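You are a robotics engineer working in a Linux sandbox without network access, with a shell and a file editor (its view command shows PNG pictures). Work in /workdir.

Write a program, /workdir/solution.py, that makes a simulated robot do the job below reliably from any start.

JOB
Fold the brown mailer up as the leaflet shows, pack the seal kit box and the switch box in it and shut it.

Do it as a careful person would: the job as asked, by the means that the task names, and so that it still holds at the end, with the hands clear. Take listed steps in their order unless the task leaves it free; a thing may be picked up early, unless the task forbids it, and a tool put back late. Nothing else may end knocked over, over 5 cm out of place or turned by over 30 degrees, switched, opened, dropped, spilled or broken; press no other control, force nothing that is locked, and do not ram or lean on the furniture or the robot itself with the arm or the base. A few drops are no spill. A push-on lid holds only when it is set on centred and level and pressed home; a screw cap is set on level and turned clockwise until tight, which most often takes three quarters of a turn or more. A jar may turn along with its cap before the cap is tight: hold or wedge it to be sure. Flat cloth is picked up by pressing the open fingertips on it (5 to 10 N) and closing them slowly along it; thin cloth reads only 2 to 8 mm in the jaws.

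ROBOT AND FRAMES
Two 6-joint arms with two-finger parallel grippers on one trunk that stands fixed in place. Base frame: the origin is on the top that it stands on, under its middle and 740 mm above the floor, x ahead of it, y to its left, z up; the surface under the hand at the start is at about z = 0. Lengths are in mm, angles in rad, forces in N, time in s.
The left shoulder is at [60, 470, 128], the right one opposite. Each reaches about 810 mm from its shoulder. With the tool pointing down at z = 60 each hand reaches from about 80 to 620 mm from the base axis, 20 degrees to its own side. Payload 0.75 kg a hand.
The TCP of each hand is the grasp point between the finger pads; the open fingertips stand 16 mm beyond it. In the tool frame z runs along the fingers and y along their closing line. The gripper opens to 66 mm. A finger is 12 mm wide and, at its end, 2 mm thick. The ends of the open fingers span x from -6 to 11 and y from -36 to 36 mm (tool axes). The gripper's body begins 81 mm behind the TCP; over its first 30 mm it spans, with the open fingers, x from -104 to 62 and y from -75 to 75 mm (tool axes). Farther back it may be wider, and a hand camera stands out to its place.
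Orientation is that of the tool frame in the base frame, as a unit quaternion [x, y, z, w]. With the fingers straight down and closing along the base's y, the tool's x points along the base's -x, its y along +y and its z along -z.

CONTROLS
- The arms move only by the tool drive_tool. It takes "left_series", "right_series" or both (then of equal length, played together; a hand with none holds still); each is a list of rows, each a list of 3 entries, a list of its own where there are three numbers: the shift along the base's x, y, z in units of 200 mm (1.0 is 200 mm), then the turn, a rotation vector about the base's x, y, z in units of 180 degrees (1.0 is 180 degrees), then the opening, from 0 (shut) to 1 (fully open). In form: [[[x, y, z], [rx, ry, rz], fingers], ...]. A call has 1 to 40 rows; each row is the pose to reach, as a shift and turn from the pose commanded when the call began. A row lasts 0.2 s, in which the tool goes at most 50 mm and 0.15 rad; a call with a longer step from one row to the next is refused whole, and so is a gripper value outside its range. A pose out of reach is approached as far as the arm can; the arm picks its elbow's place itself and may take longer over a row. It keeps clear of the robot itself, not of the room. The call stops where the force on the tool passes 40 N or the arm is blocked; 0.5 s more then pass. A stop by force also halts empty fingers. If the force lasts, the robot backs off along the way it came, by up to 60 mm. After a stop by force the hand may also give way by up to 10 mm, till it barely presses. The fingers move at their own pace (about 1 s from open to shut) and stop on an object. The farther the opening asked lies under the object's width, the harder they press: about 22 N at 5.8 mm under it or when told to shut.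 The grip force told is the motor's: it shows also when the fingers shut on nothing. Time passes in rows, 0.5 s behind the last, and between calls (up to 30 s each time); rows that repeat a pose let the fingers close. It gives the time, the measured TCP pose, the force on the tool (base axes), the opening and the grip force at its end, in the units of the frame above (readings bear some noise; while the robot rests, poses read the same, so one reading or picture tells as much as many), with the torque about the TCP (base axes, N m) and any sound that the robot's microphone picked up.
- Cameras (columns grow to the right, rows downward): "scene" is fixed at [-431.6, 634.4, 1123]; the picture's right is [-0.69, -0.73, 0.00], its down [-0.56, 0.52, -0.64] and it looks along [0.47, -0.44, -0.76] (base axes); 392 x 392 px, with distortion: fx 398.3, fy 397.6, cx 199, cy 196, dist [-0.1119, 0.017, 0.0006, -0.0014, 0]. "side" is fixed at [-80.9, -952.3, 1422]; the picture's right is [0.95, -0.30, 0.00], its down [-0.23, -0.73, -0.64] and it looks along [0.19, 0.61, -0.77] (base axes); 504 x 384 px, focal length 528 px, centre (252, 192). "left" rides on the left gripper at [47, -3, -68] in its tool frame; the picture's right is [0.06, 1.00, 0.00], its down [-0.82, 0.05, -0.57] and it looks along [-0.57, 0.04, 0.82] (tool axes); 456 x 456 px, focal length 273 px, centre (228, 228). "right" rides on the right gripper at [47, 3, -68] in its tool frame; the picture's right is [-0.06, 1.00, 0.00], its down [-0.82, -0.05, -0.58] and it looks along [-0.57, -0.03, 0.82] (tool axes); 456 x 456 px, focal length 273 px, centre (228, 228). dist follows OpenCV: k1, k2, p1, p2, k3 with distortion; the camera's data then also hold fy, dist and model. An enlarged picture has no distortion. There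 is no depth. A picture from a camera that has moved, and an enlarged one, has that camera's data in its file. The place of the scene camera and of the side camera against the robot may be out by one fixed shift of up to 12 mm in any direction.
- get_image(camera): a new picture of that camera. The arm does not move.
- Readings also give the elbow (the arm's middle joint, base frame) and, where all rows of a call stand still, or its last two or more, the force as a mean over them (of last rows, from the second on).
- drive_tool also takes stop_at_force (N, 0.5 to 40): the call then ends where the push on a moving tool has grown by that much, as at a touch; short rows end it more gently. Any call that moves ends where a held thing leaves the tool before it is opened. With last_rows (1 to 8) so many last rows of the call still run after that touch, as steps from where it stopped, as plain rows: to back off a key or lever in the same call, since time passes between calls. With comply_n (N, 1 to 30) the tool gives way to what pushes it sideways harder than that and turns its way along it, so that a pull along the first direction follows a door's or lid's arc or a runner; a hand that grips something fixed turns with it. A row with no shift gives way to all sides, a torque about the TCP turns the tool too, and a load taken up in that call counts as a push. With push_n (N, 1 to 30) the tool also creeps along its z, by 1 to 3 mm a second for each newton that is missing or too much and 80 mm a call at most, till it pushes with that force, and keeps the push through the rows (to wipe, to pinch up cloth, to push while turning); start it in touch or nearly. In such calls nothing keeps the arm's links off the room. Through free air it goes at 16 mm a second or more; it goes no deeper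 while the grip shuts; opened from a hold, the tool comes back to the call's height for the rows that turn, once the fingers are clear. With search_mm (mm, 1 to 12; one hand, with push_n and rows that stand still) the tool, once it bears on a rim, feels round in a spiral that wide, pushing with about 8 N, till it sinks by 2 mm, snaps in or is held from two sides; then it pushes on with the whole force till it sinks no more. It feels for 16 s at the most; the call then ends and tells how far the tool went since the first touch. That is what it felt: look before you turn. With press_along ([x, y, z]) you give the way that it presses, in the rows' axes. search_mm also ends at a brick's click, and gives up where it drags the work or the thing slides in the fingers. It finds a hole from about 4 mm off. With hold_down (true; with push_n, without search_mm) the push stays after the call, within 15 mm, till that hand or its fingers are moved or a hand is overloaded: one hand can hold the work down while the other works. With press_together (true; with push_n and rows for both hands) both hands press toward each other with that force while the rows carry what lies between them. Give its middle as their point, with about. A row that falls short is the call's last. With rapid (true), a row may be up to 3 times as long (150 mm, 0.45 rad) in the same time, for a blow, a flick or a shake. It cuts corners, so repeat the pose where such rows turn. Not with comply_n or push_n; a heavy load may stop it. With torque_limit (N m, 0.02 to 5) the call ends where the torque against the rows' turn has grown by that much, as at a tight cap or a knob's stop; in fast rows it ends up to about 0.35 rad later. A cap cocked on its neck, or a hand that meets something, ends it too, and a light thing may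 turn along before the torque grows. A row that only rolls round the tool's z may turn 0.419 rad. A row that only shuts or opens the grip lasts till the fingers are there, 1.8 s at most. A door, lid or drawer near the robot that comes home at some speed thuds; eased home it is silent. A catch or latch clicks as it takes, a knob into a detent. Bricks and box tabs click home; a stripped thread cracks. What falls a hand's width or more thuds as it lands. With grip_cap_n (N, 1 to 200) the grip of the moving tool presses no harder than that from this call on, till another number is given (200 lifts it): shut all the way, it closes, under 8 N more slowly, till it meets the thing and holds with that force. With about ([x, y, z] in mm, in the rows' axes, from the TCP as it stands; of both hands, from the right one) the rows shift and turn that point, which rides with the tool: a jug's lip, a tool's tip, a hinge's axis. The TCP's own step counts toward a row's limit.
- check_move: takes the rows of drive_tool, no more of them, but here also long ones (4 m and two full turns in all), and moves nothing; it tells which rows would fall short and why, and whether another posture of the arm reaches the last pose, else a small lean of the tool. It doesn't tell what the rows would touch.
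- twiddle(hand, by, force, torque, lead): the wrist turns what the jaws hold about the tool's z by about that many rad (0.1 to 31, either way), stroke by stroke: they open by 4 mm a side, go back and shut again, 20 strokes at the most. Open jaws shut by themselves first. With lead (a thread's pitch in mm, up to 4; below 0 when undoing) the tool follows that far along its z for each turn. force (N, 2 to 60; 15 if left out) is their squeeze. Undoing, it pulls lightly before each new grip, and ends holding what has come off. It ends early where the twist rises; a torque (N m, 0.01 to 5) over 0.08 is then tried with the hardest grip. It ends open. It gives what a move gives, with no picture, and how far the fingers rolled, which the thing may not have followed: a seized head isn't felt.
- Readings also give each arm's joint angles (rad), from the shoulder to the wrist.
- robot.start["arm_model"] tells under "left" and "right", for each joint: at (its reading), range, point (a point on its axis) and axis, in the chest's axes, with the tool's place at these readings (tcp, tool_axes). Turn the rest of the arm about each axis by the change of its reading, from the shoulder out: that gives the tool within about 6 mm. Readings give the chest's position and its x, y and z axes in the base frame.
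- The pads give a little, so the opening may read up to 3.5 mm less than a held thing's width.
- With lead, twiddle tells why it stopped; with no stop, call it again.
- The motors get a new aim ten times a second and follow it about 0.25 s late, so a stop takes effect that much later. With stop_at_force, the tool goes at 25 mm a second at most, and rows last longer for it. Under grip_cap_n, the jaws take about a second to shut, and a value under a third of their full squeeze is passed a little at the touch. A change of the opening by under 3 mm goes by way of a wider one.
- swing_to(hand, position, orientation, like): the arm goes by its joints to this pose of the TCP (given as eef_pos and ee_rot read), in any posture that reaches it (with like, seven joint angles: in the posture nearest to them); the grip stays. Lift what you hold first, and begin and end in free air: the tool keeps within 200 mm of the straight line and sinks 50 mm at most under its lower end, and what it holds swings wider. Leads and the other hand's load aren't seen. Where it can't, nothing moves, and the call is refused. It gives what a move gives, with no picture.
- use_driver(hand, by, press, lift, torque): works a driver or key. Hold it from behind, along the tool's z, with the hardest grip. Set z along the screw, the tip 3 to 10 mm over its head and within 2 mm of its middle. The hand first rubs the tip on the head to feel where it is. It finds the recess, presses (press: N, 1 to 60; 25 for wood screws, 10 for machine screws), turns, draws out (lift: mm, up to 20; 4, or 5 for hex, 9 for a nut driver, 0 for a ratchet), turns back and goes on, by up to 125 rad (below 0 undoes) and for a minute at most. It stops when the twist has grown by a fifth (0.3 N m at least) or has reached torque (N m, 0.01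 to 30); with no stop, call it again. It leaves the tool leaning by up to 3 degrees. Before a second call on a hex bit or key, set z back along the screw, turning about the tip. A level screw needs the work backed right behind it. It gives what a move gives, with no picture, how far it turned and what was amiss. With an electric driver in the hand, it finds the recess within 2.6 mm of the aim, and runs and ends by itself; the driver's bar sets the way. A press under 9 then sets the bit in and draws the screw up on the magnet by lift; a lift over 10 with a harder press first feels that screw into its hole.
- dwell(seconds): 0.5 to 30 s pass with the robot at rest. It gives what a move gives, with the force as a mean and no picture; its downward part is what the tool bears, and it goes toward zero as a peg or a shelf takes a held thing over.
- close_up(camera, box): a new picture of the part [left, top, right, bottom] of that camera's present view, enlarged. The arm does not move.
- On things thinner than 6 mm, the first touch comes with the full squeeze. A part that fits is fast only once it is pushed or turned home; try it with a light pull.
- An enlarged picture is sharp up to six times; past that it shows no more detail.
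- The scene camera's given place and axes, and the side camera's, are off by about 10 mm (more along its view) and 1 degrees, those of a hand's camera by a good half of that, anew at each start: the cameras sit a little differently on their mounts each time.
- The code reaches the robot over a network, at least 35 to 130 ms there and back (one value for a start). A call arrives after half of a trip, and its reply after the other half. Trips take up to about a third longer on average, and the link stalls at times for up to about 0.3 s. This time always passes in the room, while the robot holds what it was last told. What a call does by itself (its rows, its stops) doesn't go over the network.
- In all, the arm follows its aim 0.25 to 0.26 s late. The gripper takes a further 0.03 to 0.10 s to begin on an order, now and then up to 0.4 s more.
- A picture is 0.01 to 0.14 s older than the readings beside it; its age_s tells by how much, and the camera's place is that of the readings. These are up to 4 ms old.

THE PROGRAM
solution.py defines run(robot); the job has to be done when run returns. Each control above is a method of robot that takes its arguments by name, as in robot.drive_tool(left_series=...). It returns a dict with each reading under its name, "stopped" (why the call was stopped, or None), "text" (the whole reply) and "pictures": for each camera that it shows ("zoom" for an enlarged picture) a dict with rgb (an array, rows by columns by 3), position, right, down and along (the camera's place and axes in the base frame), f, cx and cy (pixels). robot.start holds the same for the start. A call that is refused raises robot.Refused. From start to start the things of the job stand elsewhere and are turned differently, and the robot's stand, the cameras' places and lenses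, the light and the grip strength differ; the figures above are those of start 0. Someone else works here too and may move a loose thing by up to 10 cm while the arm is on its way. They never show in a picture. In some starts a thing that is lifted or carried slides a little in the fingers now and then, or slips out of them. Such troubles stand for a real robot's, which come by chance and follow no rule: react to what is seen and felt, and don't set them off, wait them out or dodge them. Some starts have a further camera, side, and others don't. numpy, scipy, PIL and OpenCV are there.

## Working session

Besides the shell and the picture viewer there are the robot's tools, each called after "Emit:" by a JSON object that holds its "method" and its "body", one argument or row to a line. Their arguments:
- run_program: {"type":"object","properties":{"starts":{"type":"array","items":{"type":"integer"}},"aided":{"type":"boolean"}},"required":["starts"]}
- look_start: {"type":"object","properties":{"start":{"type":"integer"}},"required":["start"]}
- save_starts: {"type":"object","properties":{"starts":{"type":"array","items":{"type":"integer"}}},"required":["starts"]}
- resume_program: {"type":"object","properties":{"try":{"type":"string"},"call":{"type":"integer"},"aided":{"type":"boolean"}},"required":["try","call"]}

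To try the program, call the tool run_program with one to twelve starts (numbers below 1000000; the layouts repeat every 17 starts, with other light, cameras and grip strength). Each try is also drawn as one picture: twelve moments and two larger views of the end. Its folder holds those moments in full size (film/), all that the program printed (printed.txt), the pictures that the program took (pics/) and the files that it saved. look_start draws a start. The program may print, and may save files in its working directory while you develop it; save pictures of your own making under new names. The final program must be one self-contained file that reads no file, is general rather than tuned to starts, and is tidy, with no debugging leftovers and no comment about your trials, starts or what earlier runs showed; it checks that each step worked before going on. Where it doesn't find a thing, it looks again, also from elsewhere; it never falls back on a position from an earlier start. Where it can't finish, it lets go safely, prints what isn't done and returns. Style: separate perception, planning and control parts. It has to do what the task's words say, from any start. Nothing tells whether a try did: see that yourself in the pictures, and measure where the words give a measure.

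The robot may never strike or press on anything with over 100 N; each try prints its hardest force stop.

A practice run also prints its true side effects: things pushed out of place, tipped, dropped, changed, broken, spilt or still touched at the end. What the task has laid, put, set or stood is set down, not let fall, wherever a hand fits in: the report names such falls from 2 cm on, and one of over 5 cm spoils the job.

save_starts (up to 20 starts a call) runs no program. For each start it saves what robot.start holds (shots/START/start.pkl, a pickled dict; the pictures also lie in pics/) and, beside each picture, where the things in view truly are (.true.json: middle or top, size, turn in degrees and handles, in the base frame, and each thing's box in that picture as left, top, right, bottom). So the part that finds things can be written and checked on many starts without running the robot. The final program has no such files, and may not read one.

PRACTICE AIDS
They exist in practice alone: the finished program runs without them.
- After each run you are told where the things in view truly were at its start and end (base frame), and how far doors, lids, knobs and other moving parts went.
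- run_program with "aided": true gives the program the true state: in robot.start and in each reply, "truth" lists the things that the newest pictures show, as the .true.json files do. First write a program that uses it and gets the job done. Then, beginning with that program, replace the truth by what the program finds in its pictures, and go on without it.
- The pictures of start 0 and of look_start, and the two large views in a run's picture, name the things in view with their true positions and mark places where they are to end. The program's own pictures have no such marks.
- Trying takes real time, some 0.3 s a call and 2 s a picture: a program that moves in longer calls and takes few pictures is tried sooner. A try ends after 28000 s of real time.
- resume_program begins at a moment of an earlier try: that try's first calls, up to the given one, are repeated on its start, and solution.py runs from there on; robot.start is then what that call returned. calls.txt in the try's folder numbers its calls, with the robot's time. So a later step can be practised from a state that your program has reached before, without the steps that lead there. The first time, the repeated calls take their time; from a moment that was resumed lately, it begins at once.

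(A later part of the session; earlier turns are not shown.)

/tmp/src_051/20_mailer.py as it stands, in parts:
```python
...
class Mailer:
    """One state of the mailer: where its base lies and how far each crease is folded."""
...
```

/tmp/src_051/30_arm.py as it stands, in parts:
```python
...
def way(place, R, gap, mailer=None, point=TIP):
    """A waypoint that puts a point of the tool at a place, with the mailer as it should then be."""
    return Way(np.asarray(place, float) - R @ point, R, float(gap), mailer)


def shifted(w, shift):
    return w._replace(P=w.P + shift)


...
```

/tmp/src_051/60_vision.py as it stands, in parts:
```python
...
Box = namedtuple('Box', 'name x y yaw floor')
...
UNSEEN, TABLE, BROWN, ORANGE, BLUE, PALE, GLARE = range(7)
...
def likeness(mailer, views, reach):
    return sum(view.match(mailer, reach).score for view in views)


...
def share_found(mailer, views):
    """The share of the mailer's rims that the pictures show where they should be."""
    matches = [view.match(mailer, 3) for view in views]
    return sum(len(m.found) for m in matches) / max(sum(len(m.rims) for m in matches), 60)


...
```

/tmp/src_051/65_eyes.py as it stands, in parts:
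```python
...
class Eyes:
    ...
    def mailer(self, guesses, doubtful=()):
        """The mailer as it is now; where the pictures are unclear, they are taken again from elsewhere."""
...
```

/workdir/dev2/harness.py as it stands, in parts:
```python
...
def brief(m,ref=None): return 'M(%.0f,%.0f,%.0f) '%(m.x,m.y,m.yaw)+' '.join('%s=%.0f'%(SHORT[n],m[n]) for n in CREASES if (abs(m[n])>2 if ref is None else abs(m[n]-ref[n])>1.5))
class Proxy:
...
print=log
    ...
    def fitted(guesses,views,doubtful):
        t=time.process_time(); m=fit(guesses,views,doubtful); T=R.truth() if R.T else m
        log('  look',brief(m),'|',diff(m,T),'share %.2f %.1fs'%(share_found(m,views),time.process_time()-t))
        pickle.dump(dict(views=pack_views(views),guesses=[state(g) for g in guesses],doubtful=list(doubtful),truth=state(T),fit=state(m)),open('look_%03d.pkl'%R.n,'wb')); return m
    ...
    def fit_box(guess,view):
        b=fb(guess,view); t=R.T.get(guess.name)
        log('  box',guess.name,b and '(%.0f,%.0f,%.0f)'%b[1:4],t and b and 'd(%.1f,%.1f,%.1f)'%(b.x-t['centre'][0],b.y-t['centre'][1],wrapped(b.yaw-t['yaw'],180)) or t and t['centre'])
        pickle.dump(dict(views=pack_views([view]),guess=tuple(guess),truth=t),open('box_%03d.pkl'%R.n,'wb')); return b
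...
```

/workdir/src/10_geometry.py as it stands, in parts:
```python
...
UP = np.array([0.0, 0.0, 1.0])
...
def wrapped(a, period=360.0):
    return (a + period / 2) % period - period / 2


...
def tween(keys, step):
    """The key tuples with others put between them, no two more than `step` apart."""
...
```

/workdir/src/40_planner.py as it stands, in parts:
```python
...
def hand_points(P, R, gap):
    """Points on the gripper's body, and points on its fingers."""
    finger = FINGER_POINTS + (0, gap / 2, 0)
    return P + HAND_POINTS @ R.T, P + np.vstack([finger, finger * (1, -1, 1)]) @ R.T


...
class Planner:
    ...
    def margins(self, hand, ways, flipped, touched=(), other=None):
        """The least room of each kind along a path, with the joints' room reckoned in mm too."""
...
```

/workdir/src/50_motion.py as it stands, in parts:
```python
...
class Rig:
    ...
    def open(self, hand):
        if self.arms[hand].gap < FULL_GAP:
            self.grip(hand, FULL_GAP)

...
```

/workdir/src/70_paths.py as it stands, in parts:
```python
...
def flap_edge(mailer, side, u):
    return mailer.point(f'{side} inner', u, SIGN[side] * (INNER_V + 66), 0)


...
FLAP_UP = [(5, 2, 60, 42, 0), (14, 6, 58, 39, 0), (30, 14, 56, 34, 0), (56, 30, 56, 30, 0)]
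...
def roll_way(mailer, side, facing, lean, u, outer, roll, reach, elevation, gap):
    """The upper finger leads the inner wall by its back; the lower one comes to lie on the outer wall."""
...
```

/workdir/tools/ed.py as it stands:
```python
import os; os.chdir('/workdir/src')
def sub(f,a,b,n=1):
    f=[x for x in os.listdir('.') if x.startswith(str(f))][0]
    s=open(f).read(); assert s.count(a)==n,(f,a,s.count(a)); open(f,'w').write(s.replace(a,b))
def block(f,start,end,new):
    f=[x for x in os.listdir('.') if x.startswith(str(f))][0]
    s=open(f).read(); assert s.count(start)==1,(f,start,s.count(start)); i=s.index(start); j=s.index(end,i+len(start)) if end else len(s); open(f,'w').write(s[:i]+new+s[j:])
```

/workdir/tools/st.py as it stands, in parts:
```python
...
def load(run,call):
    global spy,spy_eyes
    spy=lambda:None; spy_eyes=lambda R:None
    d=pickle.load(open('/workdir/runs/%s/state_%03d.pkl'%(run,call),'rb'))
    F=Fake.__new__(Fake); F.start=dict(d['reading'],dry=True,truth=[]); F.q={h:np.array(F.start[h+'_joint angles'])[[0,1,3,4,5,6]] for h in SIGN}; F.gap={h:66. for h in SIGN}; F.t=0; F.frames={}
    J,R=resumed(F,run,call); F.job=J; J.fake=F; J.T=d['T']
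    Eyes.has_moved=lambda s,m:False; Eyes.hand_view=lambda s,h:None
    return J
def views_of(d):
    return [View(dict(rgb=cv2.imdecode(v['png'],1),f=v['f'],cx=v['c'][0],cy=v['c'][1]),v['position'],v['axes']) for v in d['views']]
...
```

```bash
cd /workdir; sed -n '/packing the seal kit box at call 611/,$p' runs/054_start35/log.txt | grep -vE 'refused' | cut -c1-190 | awk 'NR<=60 || !/^[0-9]/' | head -90
```

```text
#### packing the seal kit box at call 611
612 958s sw r e3/1 F[-3 -5 -2] g65.7/0 M(274,4,2) 
613 959s dw M(274,4,2) 
  box seal kit box (239,-54,88) d(-28.4,-25.9,86.0)
  plan ('right', 180)  -0 {'front': 1, 'right top': 12} 0.0s
  plan ('right', 180)  -0 {'front': 1, 'right top': 12} 0.0s
  plan ('right', 180)  -9 {'front': -6, 'right inner': 1, 'right top': 4, 'right front ear': 6, 'right outer': 8, 'right back ear': 10, 'lid': 10} 0.0s
615 961s sw r e1/0 F[-4 -5 -3] g65.7/0 M(274,4,2) 
616 962s sw r e1/0 F[0 1 1] g65.7/0 M(274,4,2) 
617 963s sw r e1/0 F[0 1 2] g65.7/0 M(274,4,2) 
618 964s dw M(274,4,2) 
  box seal kit box (263,-49,144) d(-4.1,-21.3,-37.5)
packing the seal kit box: the seal kit box has moved
620 966s dr r e1/0 F[0 0 1] g65.7/0 M(274,4,2) 
621 967s dr r e3/1 F[ 0 0 -3] g65.7/0 M(274,4,2) 
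622 968s dr r e1/1 F[-3 -6 -2] g65.7/0 M(274,4,2) 
623 969s dw M(274,4,2) 
625 971s sw r e1/0 F[2 4 4] g65.7/0 M(274,4,2) 
626 972s dw M(274,4,2) 
  look M(272,2,1) ba=87 li=-3 fr=87 lbe=88 lfe=89 lo=89 lt=90 li=90 rbe=89 rfe=89 ro=89 rt=90 ri=89 | d(-1.9,-2.5,-0.7) lt=90/83 li=90/97 rt=90/80 ri=89/99 share 0.90 0.4s
#### packing the seal kit box at call 629
630 974s sw r e2/0 F[-2 -3 -1] g65.7/0 M(274,4,2) 
631 975s dw M(274,4,2) 
  box seal kit box (267,-30,182) d(0.1,-1.9,-0.5)
  plan ('right', 180)  -7 {'right inner': -3, 'right top': 1, 'right front ear': 1, 'right outer': 5, 'right back ear': 10} 0.0s
  plan ('left', 0, 15)  -11 {'lid': -5, 'right inner': -3, 'right top': 0, 'right front ear': 0, 'right outer': 0, 'front': 3, 'right back ear': 11, 'tuck': 14} 0.1s
633 977s dr l e2/0 F[ 0 2 -2] g23.9/0 M(274,4,2) 
634 979s sw l e1/0 F[-2 5 -3] g23.9/0 M(274,4,2) 
635 980s sw l e1/0 F[-3 4 -2] g23.9/0 M(274,4,2) 
packing the seal kit box: the left arm cannot swing to its goal
636 983s sw l e1/0 F[ 2 -2 1] g23.9/0 M(274,4,2) 
637 985s dr l e1/0 F[ 2 -2 1] g40.0/0 M(274,4,2) 
638 986s dr l e1/0 F[-3 5 -4] g40.0/0 M(274,4,2) 
639 988s dr l e1/0 F[-5 6 -6] g40.0/0 M(274,4,2) 
640 989s dr r e4/1 F[ 0 0 -1] g65.7/0 M(274,4,2) 
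641 990s dr r e0/0 F[-3 -4 -4] g65.7/0 M(274,4,2) 
642 991s dr r e0/0 F[-3 -6 -6] g65.7/0 M(274,4,2)  MISHAP a pose was out of reach NOTE ['right hand out of reach, approached as far as the arm can: row 3 (row 3: joint 5 at its end (1 is at 
drawing back: a pose was out of reach
643 993s sw l e1/0 F[ 5 -3 4] g40.0/0 M(274,4,2) 
644 994s sw l e1/0 F[ 4 -3 4] g40.0/0 M(274,4,2) 
645 995s sw l e2/0 F[ 3 -3 4] g40.0/0 M(274,4,2) 
646 996s sw r e1/0 F[0 3 2] g65.7/0 M(274,4,2) 
647 999s dr l e1/0 F[ 1 -1 1] g66.0/0 M(274,4,2) 
648 1000s dw M(274,4,2) 
650 1002s sw r e0/0 F[3 4 3] g65.7/0 M(274,4,2) 
651 1003s dw M(274,4,2) 
  look M(272,1,1) ba=87 li=-3 fr=87 lbe=88 lfe=89 lo=89 lt=90 li=89 rbe=89 rfe=90 ro=89 rt=90 ri=89 | d(-1.9,-2.8,-0.6) lt=90/83 li=89/97 rt=90/80 ri=89/99 share 0.90 0.4s
#### packing the seal kit box at call 654
655 1005s sw r e2/0 F[-2 -5 -2] g65.7/0 M(274,4,2) 
656 1006s dw M(274,4,2) 
  box seal kit box (264,-47,144) d(-3.0,-19.1,-37.5)
  plan ('right', 180)  -11 {'front': -5, 'right inner': -3, 'right front ear': -2, 'right top': -2, 'right outer': -1} 0.0s
  plan ('right', 180, 30)  -16 {'right front ear': -10, 'right outer': -10, 'right inner': -8, 'front': -2, 'right top': -1, 'right back ear': 4, 'wrist': 6} 0.1s
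packing the seal kit box: no hand has room for this
658 1008s dr r e2/0 F[-1 -5 -2] g65.7/0 M(274,4,2) 
659 1009s dr r e1/0 F[-3 -6 -4] g65.7/0 M(274,4,2) 
drawing back: a pose is out of reach
660 1010s dw M(274,4,2) 
662 1012s sw r e1/0 F[2 3 3] g65.7/0 M(274,4,2) 
663 1013s dw M(274,4,2) 
  look M(272,1,1) ba=87 li=-3 fr=87 lbe=88 lfe=89 lo=89 lt=90 li=89 rbe=89 rfe=90 ro=89 rt=90 ri=89 | d(-1.9,-2.7,-0.7) lt=90/83 li=89/97 rt=90/80 ri=89/99 share 0.90 0.4s
#### bringing the mailer back at call 666
  plan ('left', 30, 0, -1)  25 {} 0.2s
  look M(287,0,-1) ba=87 li=-3 fr=87 lbe=87 lfe=89 lo=89 lt=90 li=89 rbe=89 rfe=90 ro=89 rt=90 ri=89 | d(-2.0,-2.7,-0.8) lt=90/83 li=89/97 rt=90/80 ri=89/99 share 0.91 0.7s
FAILED packing the seal kit box keeps failing
```

```bash
cd /workdir; L=runs/054_start35/log.txt; n=$(grep -n 'packing the seal kit box at call 611' $L | cut -d: -f1); sed -n "$((n-30)),$((n))p" $L | cut -c1-190; sed -n '/^BOX_SIZES/,$p' src/60_vision.py | sed -n '1,/^class Table/p'; ls runs/054_start35/box_6*
```

```text
581 921s dr r e2/1 F[2 3 2] g66.0/0 M(274,4,2) 
582 922s dw M(274,4,2) 
  look M(272,2,1) ba=86 li=-3 fr=87 lbe=88 lfe=89 lo=89 lt=90 li=90 rbe=89 rfe=90 ro=89 rt=90 ri=90 | d(-2.0,-2.5,-0.7) lt=90/83 li=90/97 rt=90/80 ri=90/99 share 0.86 2.1s
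#### packing the seal kit box at call 585
586 926s sw r e1/0 F[1 0 0] g66.0/0 M(274,4,2) 
587 927s dw M(274,4,2) 
  box seal kit box (436,-321,0) d(-5.5,-5.0,-1.0)
  plan ('right', 180)  25 {} 0.0s
  plan ('right', 180)  25 {} 0.0s
  plan ('right', 0)  -3 {'right inner': 2, 'right top': 4, 'right front ear': 6, 'right outer': 8, 'right back ear': 10, 'lid': 10} 0.0s
589 930s sw r e2/0 F[0 0 2] g66.0/0 M(274,4,2) 
590 931s dw M(274,4,2) 
  box seal kit box (436,-320,0) d(-5.0,-3.5,-1.0)
592 934s dr r e1/0 F[1 0 1] g66.0/0 M(274,4,2) 
593 936s dr r e3/0 F[ 2 1 12] g48.8/16 M(274,4,2) 
594 940s dr r e22/0 F[-2 -5 -2] g48.8/16 M(274,4,2) 
595 941s dr r e1/0 F[-2 -4 -2] g48.8/15 M(274,4,2) 
596 942s dw M(274,4,2) 
  box seal kit box (287,-3,82) d(7.3,22.9,81.0)
598 945s dr r e2/0 F[0 1 2] g48.8/16 M(274,4,2) 
599 946s dr r e2/0 F[0 1 2] g58.5/0 M(274,4,2) 
600 948s dr r e2/0 F[ 1 1 -1] g58.5/0 M(274,4,2) 
601 949s dr r e4/1 F[ 1 4 -1] g65.7/0 M(274,4,2) 
602 950s dw M(274,4,2) 
  box seal kit box (282,-53,88) d(14.8,-24.9,85.5)
604 952s sw l e1/0 F[-3 3 -4] g65.9/0 M(274,4,2) 
605 953s dw M(274,4,2) 
607 955s sw r e1/0 F[2 3 4] g65.7/0 M(274,4,2) 
608 956s dw M(274,4,2) 
  look M(272,1,1) ba=86 li=-3 fr=87 lbe=88 lfe=89 lo=89 lt=90 li=90 rbe=89 rfe=90 ro=89 rt=90 ri=89 | d(-2.0,-2.8,-0.7) lt=90/83 li=90/97 rt=90/80 ri=89/99 share 0.91 0.4s
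#### packing the seal kit box at call 611
BOX_SIZES = {'seal kit box': (100.0, 50.0, 20.0), 'switch box': (85.0, 45.0, 21.0)}
Box = namedtuple('Box', 'name x y yaw floor')
Matches = namedtuple('Matches', 'samples faces pixels normals weights score rims found')


def outline_samples(spacing):
    """Points along all panels' outlines: the panel's number, the place, and the way out of the panel."""
    rows = []
    for number, panel in enumerate(PANELS.values()):
        for outline, sense in [(panel.outline, 1)] + [(slot, -1) for slot in SLOTS if panel.parent is None]:
            corners = np.array(outline, np.float32)
            sense *= np.sign(cv2.contourArea(corners, oriented=True))
            for a, b in zip(corners, np.roll(corners, -1, 0)):
                count, out = int(np.linalg.norm(b - a) / spacing), sense * unit((b[1] - a[1], a[0] - b[0], 0))
                rows += [(number, *(a + (b - a) * (k + 0.5) / count), CARD / 2, *out) for k in range(count)]
    rows = np.array(rows)
    return rows[:, 0].astype(int), rows[:, 1:4], rows[:, 4:]


def panel_masks():
    masks = np.array([distances == 0 for distances in PANEL_DISTANCES.values()])
    for (u0, v0), _, (u1, v1), _ in np.round(SLOTS).astype(int) + 400:
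        masks[0, min(u0, u1):max(u0, u1), min(v0, v1):max(v0, v1)] = False
    return masks


EDGE_PANEL, EDGE_POINT, EDGE_OUT = outline_samples(4.5)
PANEL_MASKS = panel_masks()
FACE_SAMPLES = np.argwhere(PANEL_MASKS[:, ::14, 1::14]) * (1, 14, 14) - (0, 400, 399)


def panel_frames(mailer):
    R, t = zip(*map(mailer.frame, PANELS))
    return np.array(R), np.array(t)


def placed_points(frames, panels, points):
    return np.einsum('nij,nj->ni', frames[0][panels], points) + frames[1][panels]


def face_points(mailer):
    """Points spread over all panels."""
    flat = np.column_stack([FACE_SAMPLES[:, 1:], np.full(len(FACE_SAMPLES), CARD / 2)])
    return placed_points(panel_frames(mailer), FACE_SAMPLES[:, 0], flat)


def first_hits(frames, origin, through):
    """The first panel on each ray through a point, and how far along it is hit (1 is at the point)."""
    R, t = frames
    start = np.einsum('pj,pjk->pk', origin - t, R)[:, None]
    heading = (through - origin) @ R
    along = (CARD / 2 - start[..., 2]) / (heading[..., 2] + 1e-9)
    u, v = (np.clip(start[..., k] + along * heading[..., k] + 400.5, 0, 799).astype(int) for k in (0, 1))
    along[~PANEL_MASKS[np.arange(len(R))[:, None], u, v] | (along < 0)] = np.inf
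    return along.argmin(0), along.min(0)


def box_corners(box):
    length, width, height = BOX_SIZES[box.name]
    corners = cuboid((-length / 2, length / 2), (-width / 2, width / 2), (0, height))
    return corners @ yawed(box.yaw).T + (box.x, box.y, box.floor)


def sampled(picture, pixels, smooth=True):
    where = (pixels if pixels.ndim == 3 else pixels[:, None]).astype(np.float32) - 0.5
    values = cv2.remap(picture, where, None, cv2.INTER_LINEAR if smooth else cv2.INTER_NEAREST)
    return values.reshape(pixels.shape[:-1])


UNSEEN, TABLE, BROWN, ORANGE, BLUE, PALE, GLARE = range(7)
BOX_COLOURS = {'seal kit box': ORANGE, 'switch box': BLUE}


class View:
    """A picture, sorted by colour, with the pinhole camera that took it.

    The robot counts as UNSEEN. GLARE is overexposed, and may be card as well as something white.
    """

    def __init__(self, picture, position, axes):
        self.position, self.axes = position, axes
        self.f, self.centre = picture['f'], np.array([picture['cx'], picture['cy']])
        r, g, b = cv2.split(cv2.GaussianBlur(picture['rgb'].astype(np.float32), (0, 0), 0.8))
        self.warmth, self.light = r - b, np.log(r + g + b + 15)
        red, yellow = (r - g) / (r + g + b + 15), (g - b) / (r + g + b + 15)
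        self.tints = {ORANGE: red, BLUE: -red - yellow}
        self.kinds = np.full(r.shape, PALE, np.uint8)
        self.kinds[(yellow - red > 0.08) & (yellow > 0.012) & (red < -0.025) & (2 * g - r - b > 20)] = TABLE
        self.kinds[(r > 244) & (g > 240)] = GLARE
        self.kinds[(red > -0.003) & (r - b > 14) & ((yellow > 0.04) & (red + yellow > 0.06) | (r > 244) & (g - b > 16))] = BROWN
        ruddy = (yellow < 0.72 * red) | (red > np.where(r > 240, 0.08, 0.135))
        self.kinds[(red > 0.06) & (yellow > 0.25 * red) & ruddy] = ORANGE
        self.kinds[(red + yellow < -0.17) & ((b > 70) | (yellow < -0.1))] = BLUE
        dark = ((self.kinds == PALE) & (r + g + b < 390)).astype(np.uint8)
        dark = cv2.dilate(cv2.morphologyEx(dark, cv2.MORPH_OPEN, np.ones((7, 7))), np.ones((5, 5)))
        self.kinds[dark > 0] = UNSEEN

    def project(self, points):
        local = (points - self.position) @ self.axes
        return np.clip(self.centre + self.f * local[..., :2] / np.maximum(local[..., 2:], 1e-3), -9e3, 9e3)

    def kinds_at(self, points):
        """What the picture shows at each of the points."""
        return sampled(self.kinds, self.project(points), smooth=False)

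    def match(self, mailer, reach):
        """Pair the visible edges of a mailer with the nearest edges in the picture, up to `reach` pixels off.

        A rim is an edge with no card behind it; the others show as a change of shade.
        """
        frames = panel_frames(mailer)
        axes, points = frames[0][EDGE_PANEL], placed_points(frames, EDGE_PANEL, EDGE_POINT)
        out, up, sight = np.einsum('nij,nj->ni', axes, EDGE_OUT), axes[:, :, 2], points - self.position
        distance = np.linalg.norm(sight, axis=1)
        across = np.cross(sight, np.cross(up, out))
        across *= (np.sign((across * out).sum(1)) / np.linalg.norm(across, axis=1))[:, None]
        beside = points + across * (CARD / 2 + 2.5 * distance / self.f)[:, None]
        behind, depth = first_hits(frames, self.position, beside)
        gap, rim = (depth - 1) * distance, np.isinf(depth)
        level = (np.abs((frames[0][behind, :, 2] * up).sum(1)) > 0.85) & (np.abs(gap) < 25)
        seen = ((first_hits(frames, self.position, points)[1] - 1) * distance > -4) & ~level & (gap > -15)
        faces = -np.sign((sight * up).sum(1)) * np.where((sight * out).sum(1) < 0, CARD / 6, CARD / 2)
        pixels = self.project(points + up * faces[:, None])
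        seen &= sampled(self.kinds, pixels, smooth=False) != UNSEEN
        samples = np.flatnonzero(seen)
        if not len(samples):
            return Matches(samples, samples, np.zeros((0, 2)), np.zeros((0, 2)), samples, 0.0, samples, samples)
        pixels, rim = pixels[seen], rim[seen]
        along = (self.project(points + np.cross(up, out)) - self.project(points))[seen]
        normals = along[:, ::-1] * (1, -1) / (np.linalg.norm(along, axis=1) + 1e-9)[:, None]
        normals *= np.sign(((self.project(beside) - self.project(points))[seen] * normals).sum(1))[:, None]
        offsets, strength = self.steps(pixels, normals, rim, reach)
        found = strength > 0.25
        astray = np.isin(sampled(self.kinds, pixels - normals * (reach + 1), smooth=False), (TABLE, PALE))
        gain = strength * np.exp(-(offsets / reach) ** 2)
        score = (np.where(rim, gain - 0.4, 0.6 * gain - 0.15) - 0.6 * (astray & ~found)).sum()
        return Matches(samples[found], faces[seen][found], (pixels + normals * offsets[:, None])[found], normals[found],
                       (strength * np.where(rim, 1.0, 0.3))[found], score, samples[rim], samples[rim & found])

    def steps(self, pixels, normals, rim, reach):
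        """The offset and strength (0 to 1) of the likeliest edge on a short line across each pixel."""
        offsets = np.arange(-reach - 3, reach + 4)
        lines = pixels[:, None] + normals[:, None] * offsets[:, None]
        kinds = sampled(self.kinds, lines + normals[:, None] / 2, smooth=False)
        warmth, light = sampled(self.warmth, lines), sampled(self.light, lines)
        fall = np.where(rim[:, None], (warmth[:, 1:-3] - warmth[:, 3:-1]) / 26,
                        np.abs(light[:, 1:-3] - light[:, 3:-1]) / 0.22)
        before, here, after = fall[:, :-2], fall[:, 1:-1], fall[:, 2:]
        inside, outside = kinds[:, :-6], kinds[:, 5:-1]
        fits = (((inside == BROWN) | (inside == GLARE)) & (outside != UNSEEN)
                & (((outside != BROWN) == rim[:, None]) | (outside == GLARE)))
        peaks = np.where(fits & (here >= before) & (here >= after), here, 0.0)
        offsets = offsets[3:-3] + 0.5 * (before - after) / np.minimum(before - 2 * here + after, -1e-6)
        best = (np.minimum(peaks, 1.5) * np.exp(-np.minimum(offsets / reach, 9) ** 2)).argmax(1)
        rows = np.arange(len(best))
        return np.clip(offsets[rows, best], -reach, reach), np.minimum(peaks[rows, best], 1.0)

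    def misses(self, frames, matches):
        """How far (pixels) each matched edge lies from its partner in the picture."""
        points = EDGE_POINT[matches.samples] + np.outer(matches.faces, UP)
        pixels = self.project(placed_points(frames, EDGE_PANEL[matches.samples], points))
        return ((pixels - matches.pixels) * matches.normals).sum(1)

    def align(self, mailer, slack):
        """Move the camera till the flat blank fits; how well that is known, or None if it does not fit."""
        seen, real = face_points(locate(mailer, [self], 70, 9)), face_points(mailer)
        shown = self.kinds_at(seen) != UNSEEN
        if np.count_nonzero(shown) < 40:
            return None
        rays = [(points[shown] - self.position) / np.linalg.norm(points[shown] - self.position, axis=1)[:, None]
                for points in (real, seen)]
        self.axes = axes = Rotation.align_vectors(*rays)[0].as_matrix() @ self.axes
        frames, position = panel_frames(mailer), self.position
        spread, x = np.repeat([0.08, slack], 3), np.zeros(6)

        def misses(x):
            self.axes, self.position = rotation(x[:3]) @ axes, position + x[3:]
            return self.misses(frames, matches)

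        for reach in (16, 12, 8, 6, 4, 3, 2):
            matches = self.match(mailer, reach)
            x, information = settle(misses, matches.weights, x, np.zeros(6), spread, reach / 3)
            close = np.count_nonzero(np.abs(misses(x)) < 1)
        return information if close > max(60, 0.5 * len(matches.rims)) else None


def settle(misses, weights, x, mean, spread, scale, rounds=2):
    """Robust least squares for x, whose entries may stray from their mean by about their spread.

    Misses well over `scale` hardly count. Gives x and its information matrix.
    """
    for _ in range(rounds):
        r = misses(x)
        J = np.column_stack([(misses(x + step) - r) * 1e3 for step in np.diag(spread / 1e3)])
        w = weights / (1 + (r / scale) ** 2) ** 2 / scale ** 2
        information = J.T @ (J * w[:, None]) + np.eye(len(x))
        x = x - spread * np.linalg.solve(information, J.T @ (w * r) + (x - mean) / spread)
    return x, information / np.outer(spread, spread)


def sheet(x, y, z):
    return np.stack(np.broadcast_arrays(x[:, None], y[None, :], z), axis=-1)


def locate(mailer, views, shift, turn, cell=5.0):
    """The place, within a shift and turn, where the mailer covers most card and least else."""
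    points, n = face_points(mailer.placed(0, 0, 0)), int(shift / cell)
    margin = int(np.hypot(points[:, 0], points[:, 1]).max() / cell) + 2
    offsets, levels = np.arange(-n - margin, n + margin + 1) * cell, np.round(points[:, 2] / 8).astype(int)
    votes = np.array([0, -1, 1, 0, 0, -1, 0.1], np.float32)
    layers = {k: sum(votes[view.kinds_at(sheet(mailer.x + offsets, mailer.y + offsets, 8.0 * k + 1))] for view in views)
              for k in set(levels)}
    best = (-np.inf,)
    for yaw in mailer.yaw + np.arange(-turn, turn + 1, 3.0):
        cells = np.round(points @ yawed(yaw).T / cell).astype(int) + margin
        score = sum(layers[k][i:i + 2 * n + 1, j:j + 2 * n + 1] for k, (i, j, _) in zip(levels, cells))
        i, j = np.unravel_index(score.argmax(), score.shape)
        best = max(best, (score[i, j], mailer.x + (i - n) * cell, mailer.y + (j - n) * cell, wrapped(yaw)))
    return mailer.placed(*best[1:])


def refined(mailer, views, reaches):
    """The nearest state of the mailer whose edges lie on those in the pictures."""
    def state(x):
        return Mailer(*x[:3], dict(zip(CREASES, x[3:])))

    def misses(x):
        frames = panel_frames(state(x))
        sunk = np.minimum(placed_points(frames, EDGE_PANEL[::4], EDGE_POINT[::4])[:, 2] - CARD / 2, 0)
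        return np.concatenate([view.misses(frames, m) for view, m in zip(views, matches)] + [0.3 * sunk])

    mean = x = np.array([mailer.x, mailer.y, mailer.yaw] + [mailer[name] for name in CREASES])
    spread = np.array([10.0, 10.0, 5.0] + [0.7 if name.endswith('top') else 2.0 for name in CREASES])
    for reach in reaches:
        matches = [view.match(state(x), reach) for view in views]
        weights = np.concatenate([m.weights for m in matches] + [np.full(len(EDGE_PANEL[::4]), 30.0)])
        x, _ = settle(misses, weights, x, mean, spread, reach / 2.5)
    return state(x)


def likeness(mailer, views, reach):
    return sum(view.match(mailer, reach).score for view in views)


def scanned(mailer, views, crease):
    """The mailer with one crease at the angle that fits the pictures best."""
    step = 3.0 if crease in ('back', 'lid') else 6.0
    states = [mailer] + [mailer.bent({crease: angle}) for angle in np.arange(0, 92 if crease.endswith('outer') else 136, step)]
    return max(states, key=lambda state: likeness(state, views, 6) + 3 * (state is mailer))


def share_found(mailer, views):
    """The share of the mailer's rims that the pictures show where they should be."""
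    matches = [view.match(mailer, 3) for view in views]
    return sum(len(m.found) for m in matches) / max(sum(len(m.rims) for m in matches), 60)


def fitted(guesses, views, doubtful):
    """The state of the mailer that the pictures show, sought from the best of some guesses.

    Creases that are nearly flat, or locked by a rolled wall, are taken to be just so unless seen otherwise.
    """
    def improved(state, creases, turn=33):
        state = state.bent({**{name: 0 for name in CREASES if abs(state[name]) < 8}, **dict.fromkeys(locked(state), 90)})
        state = refined(locate(state, views, 120 + turn // 2, turn), views, (10, 6))
        for crease in creases:
            if crease.endswith('outer') or crease not in locked(state):
                state = scanned(state, views, crease)
        return refined(state, views, (6, 4, 3, 3))

    def fit(state):
        return likeness(state, views, 4)

    best = max((improved(guess, doubtful) for guess in guesses), key=fit)
    if share_found(best, views) < 0.68:
        best = max(best, *(improved(guess, doubtful, 180) for guess in guesses), key=fit)
    for _ in range(2):
        if share_found(best, views) < 0.68:
            best = max(best, improved(best, CREASES), key=fit)
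    return best


def is_elsewhere(mailer, views):
    other = refined(locate(mailer, views, 120, 33), views, (10, 6, 4))
    far = np.hypot(other.x - mailer.x, other.y - mailer.y) > 14 or abs(wrapped(other.yaw - mailer.yaw)) > 7
    return far and share_found(other, views) > max(0.5, share_found(mailer, views) + 0.2)


def outline_of(view, box):
    """The box as the camera would see it, from 0 to 1."""
    picture = np.zeros(view.kinds.shape, np.uint8)
    corners = np.round((view.project(box_corners(box)) - 0.5) * 16).astype(np.int32)
    cv2.fillConvexPoly(picture, cv2.convexHull(corners), 255, cv2.LINE_AA, 4)
    return picture.astype(np.float32) / 255


def spot_box(name, views, cells, floor):
    """The cell over which the pictures show most of a box's colour, if any does."""
    kinds = np.array([view.kinds_at(cells + (floor + 18) * UP) for view in views])
    share = (kinds == BOX_COLOURS[name]).sum(0) / ((kinds != UNSEEN).sum(0) + 0.5)
    share = cv2.GaussianBlur(share.astype(np.float32), (0, 0), 20 / np.linalg.norm(cells[1, 0] - cells[0, 0]))
    x, y, _ = cells[np.unravel_index(share.argmax(), share.shape)]
    return Box(name, x, y, 0.0, floor) if share.max() > 0.06 else None


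def rim_contrast(view, box):
    """How much of the box's outline has more of its colour just inside than just outside."""
    corners, total = cv2.convexHull(view.project(box_corners(box)).astype(np.float32))[:, 0], 0.0
    for a, b in zip(corners, np.roll(corners, -1, 0)):
        length = min(np.linalg.norm(b - a), 2000)
        pixels, out = np.linspace(a, b, int(length / 2) + 2), (b - a)[::-1] * (1.2, -1.2) / (length + 1e-6)
        inside, outside = (sampled(view.tints[BOX_COLOURS[box.name]], pixels + k * out) for k in (-1, 1))
        total += (np.tanh((inside - outside) / 0.1) * (inside > 0.09)).mean() * length
    return total


def climbed(box, score, steps):
    for step in steps:
        box = max((box._replace(x=box.x + step * i, y=box.y + step * j, yaw=box.yaw + step * k)
                   for i, j, k in product((0, -1, 1), repeat=3)), key=score)
    return box


def fit_box(guess, view):
    """The box near the guess whose outline best covers its colour, print and glare; None if there is none."""
    colour = BOX_COLOURS[guess.name]
    votes = np.array([0, -1, 0.5 if colour == ORANGE else -1, -1, -1, 0.7, 0.7], np.float32)
    votes[colour] = 1
    votes = votes[view.kinds]

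    def cover(box):
        return float((outline_of(view, box) * votes).sum())

    def contrast(box):
        return rim_contrast(view, box)

    box = climbed(max((guess._replace(yaw=yaw) for yaw in range(0, 180, 10)), key=cover), cover, (12, 12, 8, 8, 4, 4, 2, 2, 1))
    for _ in range(2):
        box = climbed(box, contrast, (1, 0.5))
        box = max((box._replace(x=box.x + d * cos(box.yaw), y=box.y + d * sin(box.yaw)) for d in np.arange(-14, 14.1, 0.5)),
                  key=contrast)
    inside = outline_of(view, box) > 0.5
    return box if inside.any() and votes[inside].mean() > 0.5 and np.mean(view.kinds[inside] == colour) > 0.08 else None


class Table:
runs/054_start35/box_603.pkl
runs/054_start35/box_614.pkl
runs/054_start35/box_619.pkl
runs/054_start35/box_632.pkl
runs/054_start35/box_657.pkl
```

```bash
cd /workdir; cat > /tmp/a.py <<'E'
exec(open('/workdir/tools/st.py').read())
ims=[]
for n in (597,603,614,632,657):
    d=pickle.load(open('/workdir/runs/054_start35/box_%d.pkl'%n,'rb')); v=views_of(d)[0]
    pal=np.array([(0,0,0),(0,120,0),(150,110,60),(255,100,0),(0,0,255),(200,200,200),(255,255,0)],np.uint8)
    ims.append(np.vstack([v.picture['rgb'],pal[v.kinds]]))
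cv2.imwrite('/workdir/view/a.png',cv2.resize(np.hstack(ims)[...,::-1],None,fx=.6,fy=.6,interpolation=cv2.INTER_AREA))
E
OMP_NUM_THREADS=1 python3 /tmp/a.py
```

```text
(no output)
```

View /workdir/view/a.png

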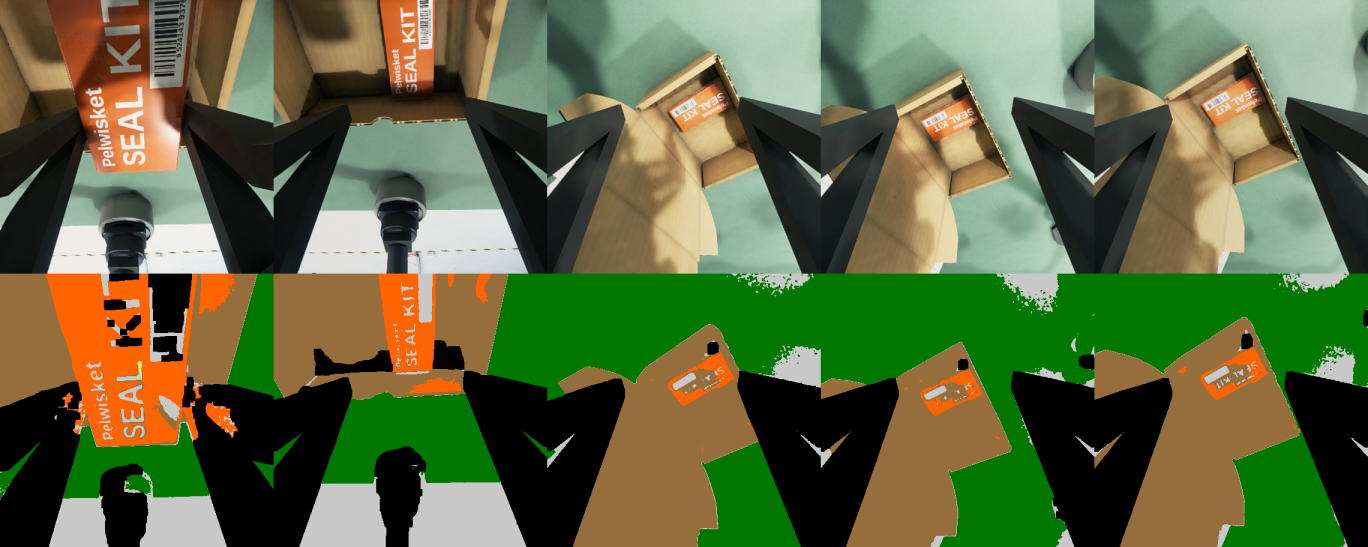

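```bash
cd /workdir; sed -n '/packing the seal kit box at call 5/,/packing the switch/p' runs/054_start49/log.txt | cut -c1-230 | head -32; echo; grep -E '^####|look|FAIL' runs/054_start48/log.txt | tail -n +12 | cut -c1-170;  sed -n '/lifting the left flap at call 481/,+12p' runs/054_start48/log.txt | cut -c1-200
```

```text
#### packing the seal kit box at call 593
594 928s sw r e0/0 F[0 0 2] g66.1/0 M(279,1,-0) 
595 930s dw M(279,1,-0) 
  box seal kit box (424,-322,0) d(1.5,2.5,0.0)
  plan ('right', 180)  25 {} 0.0s
  plan ('right', 180)  25 {} 0.0s
  plan ('right', 180)  -3 {'right inner': 2, 'right top': 4, 'right front ear': 6, 'lid': 8, 'right outer': 9, 'right back ear': 10} 0.0s
597 931s sw r e2/0 F[0 0 2] g66.1/0 M(279,1,-0) 
598 932s dw M(279,1,-0) 
  box seal kit box (424,-321,-0) d(2.0,3.0,-0.5)
600 934s dr r e2/1 F[1 0 1] g66.1/0 M(279,1,-0) 
601 936s dr r e3/0 F[0 0 5] g48.8/16 M(279,1,-0) 
602 941s dr r e243/69 F[4 3 0] g48.8/16 M(279,1,-0) 
603 942s dr r e0/0 F[ 1 2 -2] g48.8/16 M(279,1,-0)  MISHAP a pose was out of reach NOTE ['right hand out of reach, approached as far as the arm can: row 4 (row 4: joint 6 at its end (1 is at the shoulder); short by 11.0 mm and 0.1
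packing the seal kit box: a pose was out of reach
604 943s sw r e1/0 F[0 0 0] g48.8/16 M(279,1,-0) 
605 945s dr r e1/0 F[0 0 0] g64.6/0 M(279,1,-0)  NOTE ['heard: thud']
606 946s dr r e2/0 F[ 0 1 -3] g64.6/0 M(279,1,-0) 
607 947s dr r e2/0 F[ 0 0 -2] g64.6/0 M(279,1,-0) 
608 948s dw M(279,1,-0) 
610 952s sw r e2/0 F[-1 -2 -3] g64.6/0 M(279,1,-0) 
611 953s dr r e3/1 F[-2 -4 -3] g64.6/0 M(279,1,-0) 
612 954s dw M(279,1,-0) 
  look M(279,4,-0) ba=88 li=-2 fr=87 lbe=89 lfe=89 lo=88 lt=90 li=90 rbe=89 rfe=89 ro=89 rt=90 ri=88 | d(0.4,2.2,-0.0) lt=90/84 li=90/96 rt=90/81 ri=88/99 share 0.88 0.4s
#### packing the seal kit box at call 615
616 956s sw r e0/0 F[0 0 2] g64.6/0 M(279,1,-0) 
617 957s dw M(279,1,-0) 
  box seal kit box (318,-240,50) d(1.5,2.0,0.5)
  plan ('right', 180)  12 {'right wing': 11} 0.0s
  plan ('right', 180)  12 {'right wing': 11} 0.0s
  plan ('right', 180)  -3 {'right inner': 2, 'right top': 4, 'right front ear': 6, 'lid': 9, 'right outer': 9, 'right back ear': 10, 'right wing': 11} 0.1s
619 959s sw r e0/0 F[0 1 1] g64.6/0 M(279,1,-0) 

  look M(293,-14,2) ba=81 li=2 tu=11 lw=-4 lfe=20 rw=-4 rbe=-5 | d(6.7,2.5,0.3) tu=11/0 lw=-4/0 lbe=-1/3 rw=-4/0 share 0.81 1.1s
  look M(287,-1,-1) ba=78 tu=11 fr=83 lfe=2 rbe=-5 ri=-3 | d(7.1,2.5,0.2) tu=11/0 share 0.75 3.2s
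#### folding the left back ear in at call 351
  look M(287,-2,-1) ba=78 tu=3 fr=83 lbe=79 lfe=3 rbe=-5 | d(7.1,2.0,0.3)  share 0.83 1.2s
#### folding the right back ear in at call 380
  look M(286,-1,-1) ba=79 fr=83 lbe=79 lfe=3 rbe=78 | d(7.3,2.2,0.3)  share 0.82 1.1s
#### folding the left front ear in at call 409
  look M(286,-1,-1) ba=79 fr=81 lbe=79 lfe=81 rbe=78 rfe=-2 | d(7.2,2.7,0.3)  share 0.83 1.2s
#### folding the right front ear in at call 437
  look M(286,-1,-1) ba=78 fr=80 lbe=80 lfe=80 rbe=78 rfe=83 ro=2 ri=-3 | d(7.1,2.2,0.2)  share 0.86 1.2s
#### lifting the left flap at call 465
  look M(286,-0,-1) ba=78 fr=80 lbe=79 lfe=80 rbe=78 rfe=83 ro=2 ri=-3 | d(7.1,2.6,0.3)  share 0.85 0.6s
#### lifting the left flap at call 481
  look M(286,-1,-1) ba=78 fr=80 lbe=79 lfe=80 rbe=78 rfe=83 ro=3 ri=-4 | d(7.2,2.4,0.3) ri=-4/0 share 0.85 0.5s
#### lifting the left flap at call 497
  look M(286,-1,-1) ba=78 fr=80 lbe=79 lfe=80 rbe=78 rfe=83 ro=3 ri=-4 | d(7.2,2.4,0.3) ri=-4/0 share 0.87 0.5s
#### lifting the left flap at call 515
  look M(285,-2,-1) ba=77 fr=78 lbe=80 lfe=81 lo=32 rbe=78 rfe=83 ro=2 ri=-3 | d(6.8,2.6,0.3) ri=-3/0 share 0.83 1.0s
#### lifting the right flap at call 543
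  look M(284,0,-1) ba=75 fr=76 lbe=79 lfe=81 lo=34 li=-4 rbe=79 rfe=83 ro=32 | d(7.0,2.6,0.2) li=-4/1 share 0.84 1.1s
#### rolling the left wall at call 571
  look M(284,-1,0) ba=87 tu=4 fr=88 lbe=90 lfe=89 lo=89 lt=90 li=89 rbe=80 rfe=84 ro=29 | d(6.7,2.7,0.2) tu=4/-0 lt=90/82 li=89/97 share 0.89 2.0s
#### rolling the right wall at call 616
  look M(284,0,0) ba=86 tu=3 fr=88 lbe=90 lfe=89 lo=89 lt=90 li=89 rbe=82 rfe=83 ro=89 rt=50 ri=105 | d(6.6,2.7,0.1) lt=90/83 li=89/96 rbe=82/90 rfe=83/90 rt=50/81 ri=105
#### lifting the right flap at call 661
  look M(292,-151,22) ba=123 li=11 fr=86 lw=4 lbe=90 lfe=90 lo=80 lt=114 li=92 rw=18 rbe=14 rfe=83 ro=24 ri=94 | d(33.9,-98.6,8.2) ba=123/86 li=11/-1 lw=4/0 lo=80/90 lt=1
  look M(296,-158,21) ba=128 li=6 tu=3 fr=95 lbe=90 lfe=90 lo=76 li=6 rw=12 rbe=24 ro=42 rt=18 ri=105 | d(37.6,-105.9,7.1) ba=128/86 li=6/-1 fr=95/89 lo=76/90 lt=0/83 li=
  look M(236,-49,42) ba=119 li=23 fr=81 lw=10 lbe=90 lfe=90 lo=88 lt=90 li=90 rw=2 rbe=83 rfe=132 ro=91 rt=84 ri=105 | d(-22.1,2.8,27.6) ba=119/86 li=23/-1 fr=81/89 lw=10
FAILED the mailer is not where or how it should be
#### lifting the left flap at call 481
  plan ('left',)  6 {'things': 10, 'shoulder': 10} 0.1s
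482 789s dr l e1/0 F[-2 0 -1] g0.0/26 M(279,-3,-1) 
483 791s sw l e0/0 F[ 3 0 -2] g0.0/25 M(279,-3,-1) 
484 794s dr l e0/0 F[-1 -2 6] g0.0/0 M(279,-3,-1)  MISHAP stopped in row 4 (left hand): the force on the tool passed its limit at 40 N (the readings are from after the stop); the commanded pose is now
lifting the left flap: stopped in row 4 (left hand): the force on the tool passed its limit at 40 N (the readings are from after the stop); the commanded pose is now the measured one
485 794s sw r e9/1 F[ 0 -1 0] g66.3/0 M(279,-3,-1) 
486 795s sw l e1/0 F[-1 1 1] g0.0/0 M(279,-3,-1) 
487 797s dr l e1/0 F[-1 0 1] g15.9/0 M(279,-3,-1) 
488 798s dr l e0/0 F[ 0 -1 -4] g15.9/0 M(279,-3,-1) 
489 799s dr l e2/0 F[ 0 -1 -2] g15.9/0 M(279,-3,-1) 
490 802s sw l e1/0 F[-2 3 -4] g15.9/0 M(279,-3,-1) 
491 804s dr l e1/0 F[0 0 1] g65.7/0 M(279,-3,-1) 
```

```bash
cd /workdir; sed -n '/lifting the left flap at call 515/,+8p' runs/054_start48/log.txt | cut -c1-120; for r in runs/054_start{34,35,36,37,40,41,42,46,49}; do for s in left right; do sed -n "/lifting the $s flap/,+6p" $r/log.txt | grep -E " dr ${s:0:1} " | sed -n 2p | grep -oE 'F\[[^]]*\]' | tr '\n' ' '; done; echo; done | tr '\n' ';'; cat > /tmp/a.py <<'E'
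exec(open('/workdir/tools/st.py').read())
d=pickle.load(open('/workdir/runs/054_start48/look_661.pkl','rb')); V=views_of(d)
for g in d['guesses']:
    m=fitted([Mailer(*g)],V,d['doubtful']); print(brief(m),'%.1f %.2f'%(likeness(m,V,4),share_found(m,V)))
J=load('054_start48',481); print(J.planner.table.boxes, {k:v['centre'] for k,v in J.T.items() if 'brown' not in v['name']})
ways, edge = [roll_way(J.mailer, 'left', -1, 0, -34, *key) for key in tween(FLAP_UP, 5)], flap_edge(J.mailer, 'left', -34)
under = way((*edge[:2], 4.5), ways[0].R, 0); out=J.mailer.axes[:,1]
for w in (shifted(under,22*out+8*UP),shifted(under,14*out)):
    body,f=hand_points(w.P,w.R,0); print(w.P, body[body[:,2].argmin()], J.planner.margins('left',[w._replace(mailer=None)],False))
E
OMP_NUM_THREADS=1 python3 /tmp/a.py; ls runs/054_start48/film runs/054_start48/pics | tail -n +1 | head -16 | tr '\n' ' '
```

```text
#### lifting the left flap at call 515
  plan ('left',)  7 {'things': 10, 'shoulder': 10} 0.1s
516 836s dr l e2/0 F[ 0 -1 1] g0.4/24 M(279,-3,-1) 
517 838s sw l e1/0 F[ 3 -1 -1] g0.4/24 M(279,-3,-1) 
518 840s dr l e1/0 F[-3 1 3] g0.4/24 M(279,-3,-1) 
  plan ('right', 15, 1)  25 {} 0.0s
519 841s sw r e1/0 F[0 2 2] g66.3/0 M(279,-3,-1) 
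522 843s dr r e1/0 F[0 1 1] g24.4/0 M(279,-3,-1) 
523 845s dr r e1/0 F[-2 -1 6] g1.9/32 M(279,-3,-1) 
F[-2 1 1] F[-3 -4 6] ;F[-2 1 2] F[-4 -4 9] ;F[-2 1 2] F[-3 -3 6] ;F[-1 0 2] F[-3 -1 2] ;F[-2 2 1] F[-3 -2 1] ;F[-3 1 2] F[-3 -2 2] ;F[-3 1 2] F[-4 -5 11] ;F[-3 2 1] F[-4 -3 7] ;F[-2 0 2] F[-3 -1 1] ;M(284,0,0) ba=86 tu=3 fr=88 lbe=90 lfe=90 lo=89 lt=90 li=88 rbe=89 rfe=88 ro=89 rt=90 ri=89 717.2 0.89
M(284,0,0) ba=86 tu=3 fr=88 lbe=90 lfe=89 lo=89 lt=90 li=89 rbe=82 rfe=83 ro=89 rt=50 ri=105 727.8 0.89
M(284,0,0) ba=87 fr=87 lbe=90 lfe=90 lo=89 lt=90 li=88 rbe=82 rfe=84 ro=89 ri=132 664.7 0.87
{'seal kit box': Box(name='seal kit box', x=np.float64(315.5), y=np.float64(380.5), yaw=-0.5, floor=0.0), 'switch box': Box(name='switch box', x=np.float64(184.5), y=np.float64(432.5), yaw=98.5, floor=0.0)} {'seal kit box': [316.0, 372.0, 10.0], 'switch box': [182.0, 430.0, 11.0], 'mailer leaflet': [-194.0, -90.0, 133.0], 'stapler arm': [-231.0, 575.0, 41.0]}
[257.4 273.1  23.2] [286.5 383.2  21.7] {'table': np.float64(21.66980690600475), 'mast': np.float64(301.7788672100931), 'shoulder': np.float64(7.427527334180706), 'things': np.float64(7.028180122375488), 'joints': np.float64(45.09752733418069), 'wrist': np.float64(55.301593038060815)}
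[257.3 265.1  15.2] [286.4 375.2  13.7] {'table': np.float64(13.66980690600468), 'mast': np.float64(295.3877720760072), 'shoulder': np.float64(7.781410923472887), 'things': np.float64(-1.330193042755127), 'joints': np.float64(45.45141092347287), 'wrist': np.float64(53.56084818492981)}
runs/054_start48/film: 00_0s.png 01_38s.png 02_87s.png 03_126s.png 04_178s.png 05_254s.png 06_402s.png 07_569s.png 08_703s.png 09_830s.png 10_1027s.png 11_1139s.png  runs/054_start48/pics: 000_left.json 
```

```bash
cd /workdir; cat > tools/boxes.py <<'E'
# refit saved box pictures with fit_box of src; lists errors (mailer-frame offset removed roughly)
exec(open('/workdir/tools/st.py').read())
from multiprocessing import Pool
def one(f):
    d=pickle.load(open(f,'rb')); t=d['truth']
    if not t: return None
    b=fit_box(Box(*d['guess']),views_of(d)[0])
    return (f.split('runs/')[1],d['guess'][0],d['guess'][4],None if b is None else (b.x-t['centre'][0],b.y-t['centre'][1],wrapped(b.yaw-t['yaw'],180)))
F=sorted(sum([glob.glob('/workdir/runs/%s*/box_*.pkl'%r) for r in sys.argv[2:]],[]))
with Pool(2) as p: R=[r for r in p.map(one,F) if r]
pickle.dump(R,open('/tmp/boxes_%s.pkl'%sys.argv[1],'wb'))
for r in R:
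    if r[3] is None or np.hypot(*r[3][:2])>11 or abs(r[3][2])>4: print(r[0],r[1][:4],'%.0f'%r[2],r[3] and np.round(r[3],0))
print(len(R))
E
time OMP_NUM_THREADS=1 python3 tools/boxes.py old 052 054
```

```text
052_start38/box_128.pkl seal 0 [8. 8. 1.]
052_start38/box_159.pkl swit 0 [10.  4.  0.]
052_start38/box_177.pkl seal 90 [10.  7.  1.]
052_start38/box_183.pkl seal 0 [10.  6.  0.]
052_start38/box_186.pkl seal 0 [9. 6. 1.]
052_start38/box_586.pkl seal 0 [10.  8.  2.]
052_start38/box_614.pkl swit 0 [10.  6.  1.]
052_start43/box_563.pkl seal 93 [ 4.  7. 22.]
052_start44/box_607.pkl seal 93 [ 5. 24. 87.]
052_start50/box_149.pkl swit 90 [-12.  -2.  -0.]
052_start50/box_594.pkl seal 0 [-10.  -8.  -1.]
054_start35/box_597.pkl seal 93 [ 7. 23. 81.]
054_start35/box_603.pkl seal 3 [ 15. -25.  86.]
054_start35/box_614.pkl seal 3 [-28. -26.  86.]
054_start35/box_619.pkl seal 3 [ -4. -21. -38.]
054_start35/box_657.pkl seal 3 [ -3. -19. -38.]
054_start41/box_660.pkl seal 3 [-1. -3.  7.]
054_start46/box_599.pkl seal 93 [-1. -1.  6.]
054_start49/box_627.pkl seal 93 [ 4. 29. 87.]
359
real	0m19.464s
user	0m37.655s
sys	0m0.208s
```

```bash
cd /workdir; cat > /tmp/e.py <<'E'
exec(open('/workdir/tools/ed.py').read())
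sub(60,"""    votes = np.array([0, -1, 0.5 if colour == ORANGE else -1, -1, -1, 0.7, 0.7], np.float32)
    votes[colour] = 1
""","""    votes = np.array([0, -1, 0 if colour == ORANGE else -1, -1, -1, 0.7, 0.7], np.float32)
    votes[colour] = 1
""")
sub(60,"votes[inside].mean() > 0.5 and","votes[inside].mean() > 0.3 and")
E
python3 /tmp/e.py; OMP_NUM_THREADS=1 python3 tools/boxes.py new 052 054; OMP_NUM_THREADS=1 python3 tools/boxes.py new2 049 050 | grep -v start38
```

```text
052_start38/box_128.pkl seal 0 [8. 8. 1.]
052_start38/box_159.pkl swit 0 [10.  4.  0.]
052_start38/box_169.pkl seal 0 [9. 7. 0.]
052_start38/box_177.pkl seal 90 [10.  7.  1.]
052_start38/box_183.pkl seal 0 [10.  6.  0.]
052_start38/box_186.pkl seal 0 [9. 6. 1.]
052_start38/box_586.pkl seal 0 [10.  8.  2.]
052_start38/box_614.pkl swit 0 [10.  6.  1.]
052_start39/box_134.pkl seal 0 None
052_start39/box_169.pkl seal 0 None
052_start50/box_149.pkl swit 90 [-12.  -2.  -0.]
052_start50/box_594.pkl seal 0 [-10.  -8.  -1.]
054_start35/box_614.pkl seal 3 [  3.  -6. -30.]
054_start35/box_619.pkl seal 3 [-5. -3. 24.]
054_start35/box_632.pkl seal 3 [25.  4. 88.]
054_start35/box_657.pkl seal 3 [ -4. -14. -40.]
359
194
```

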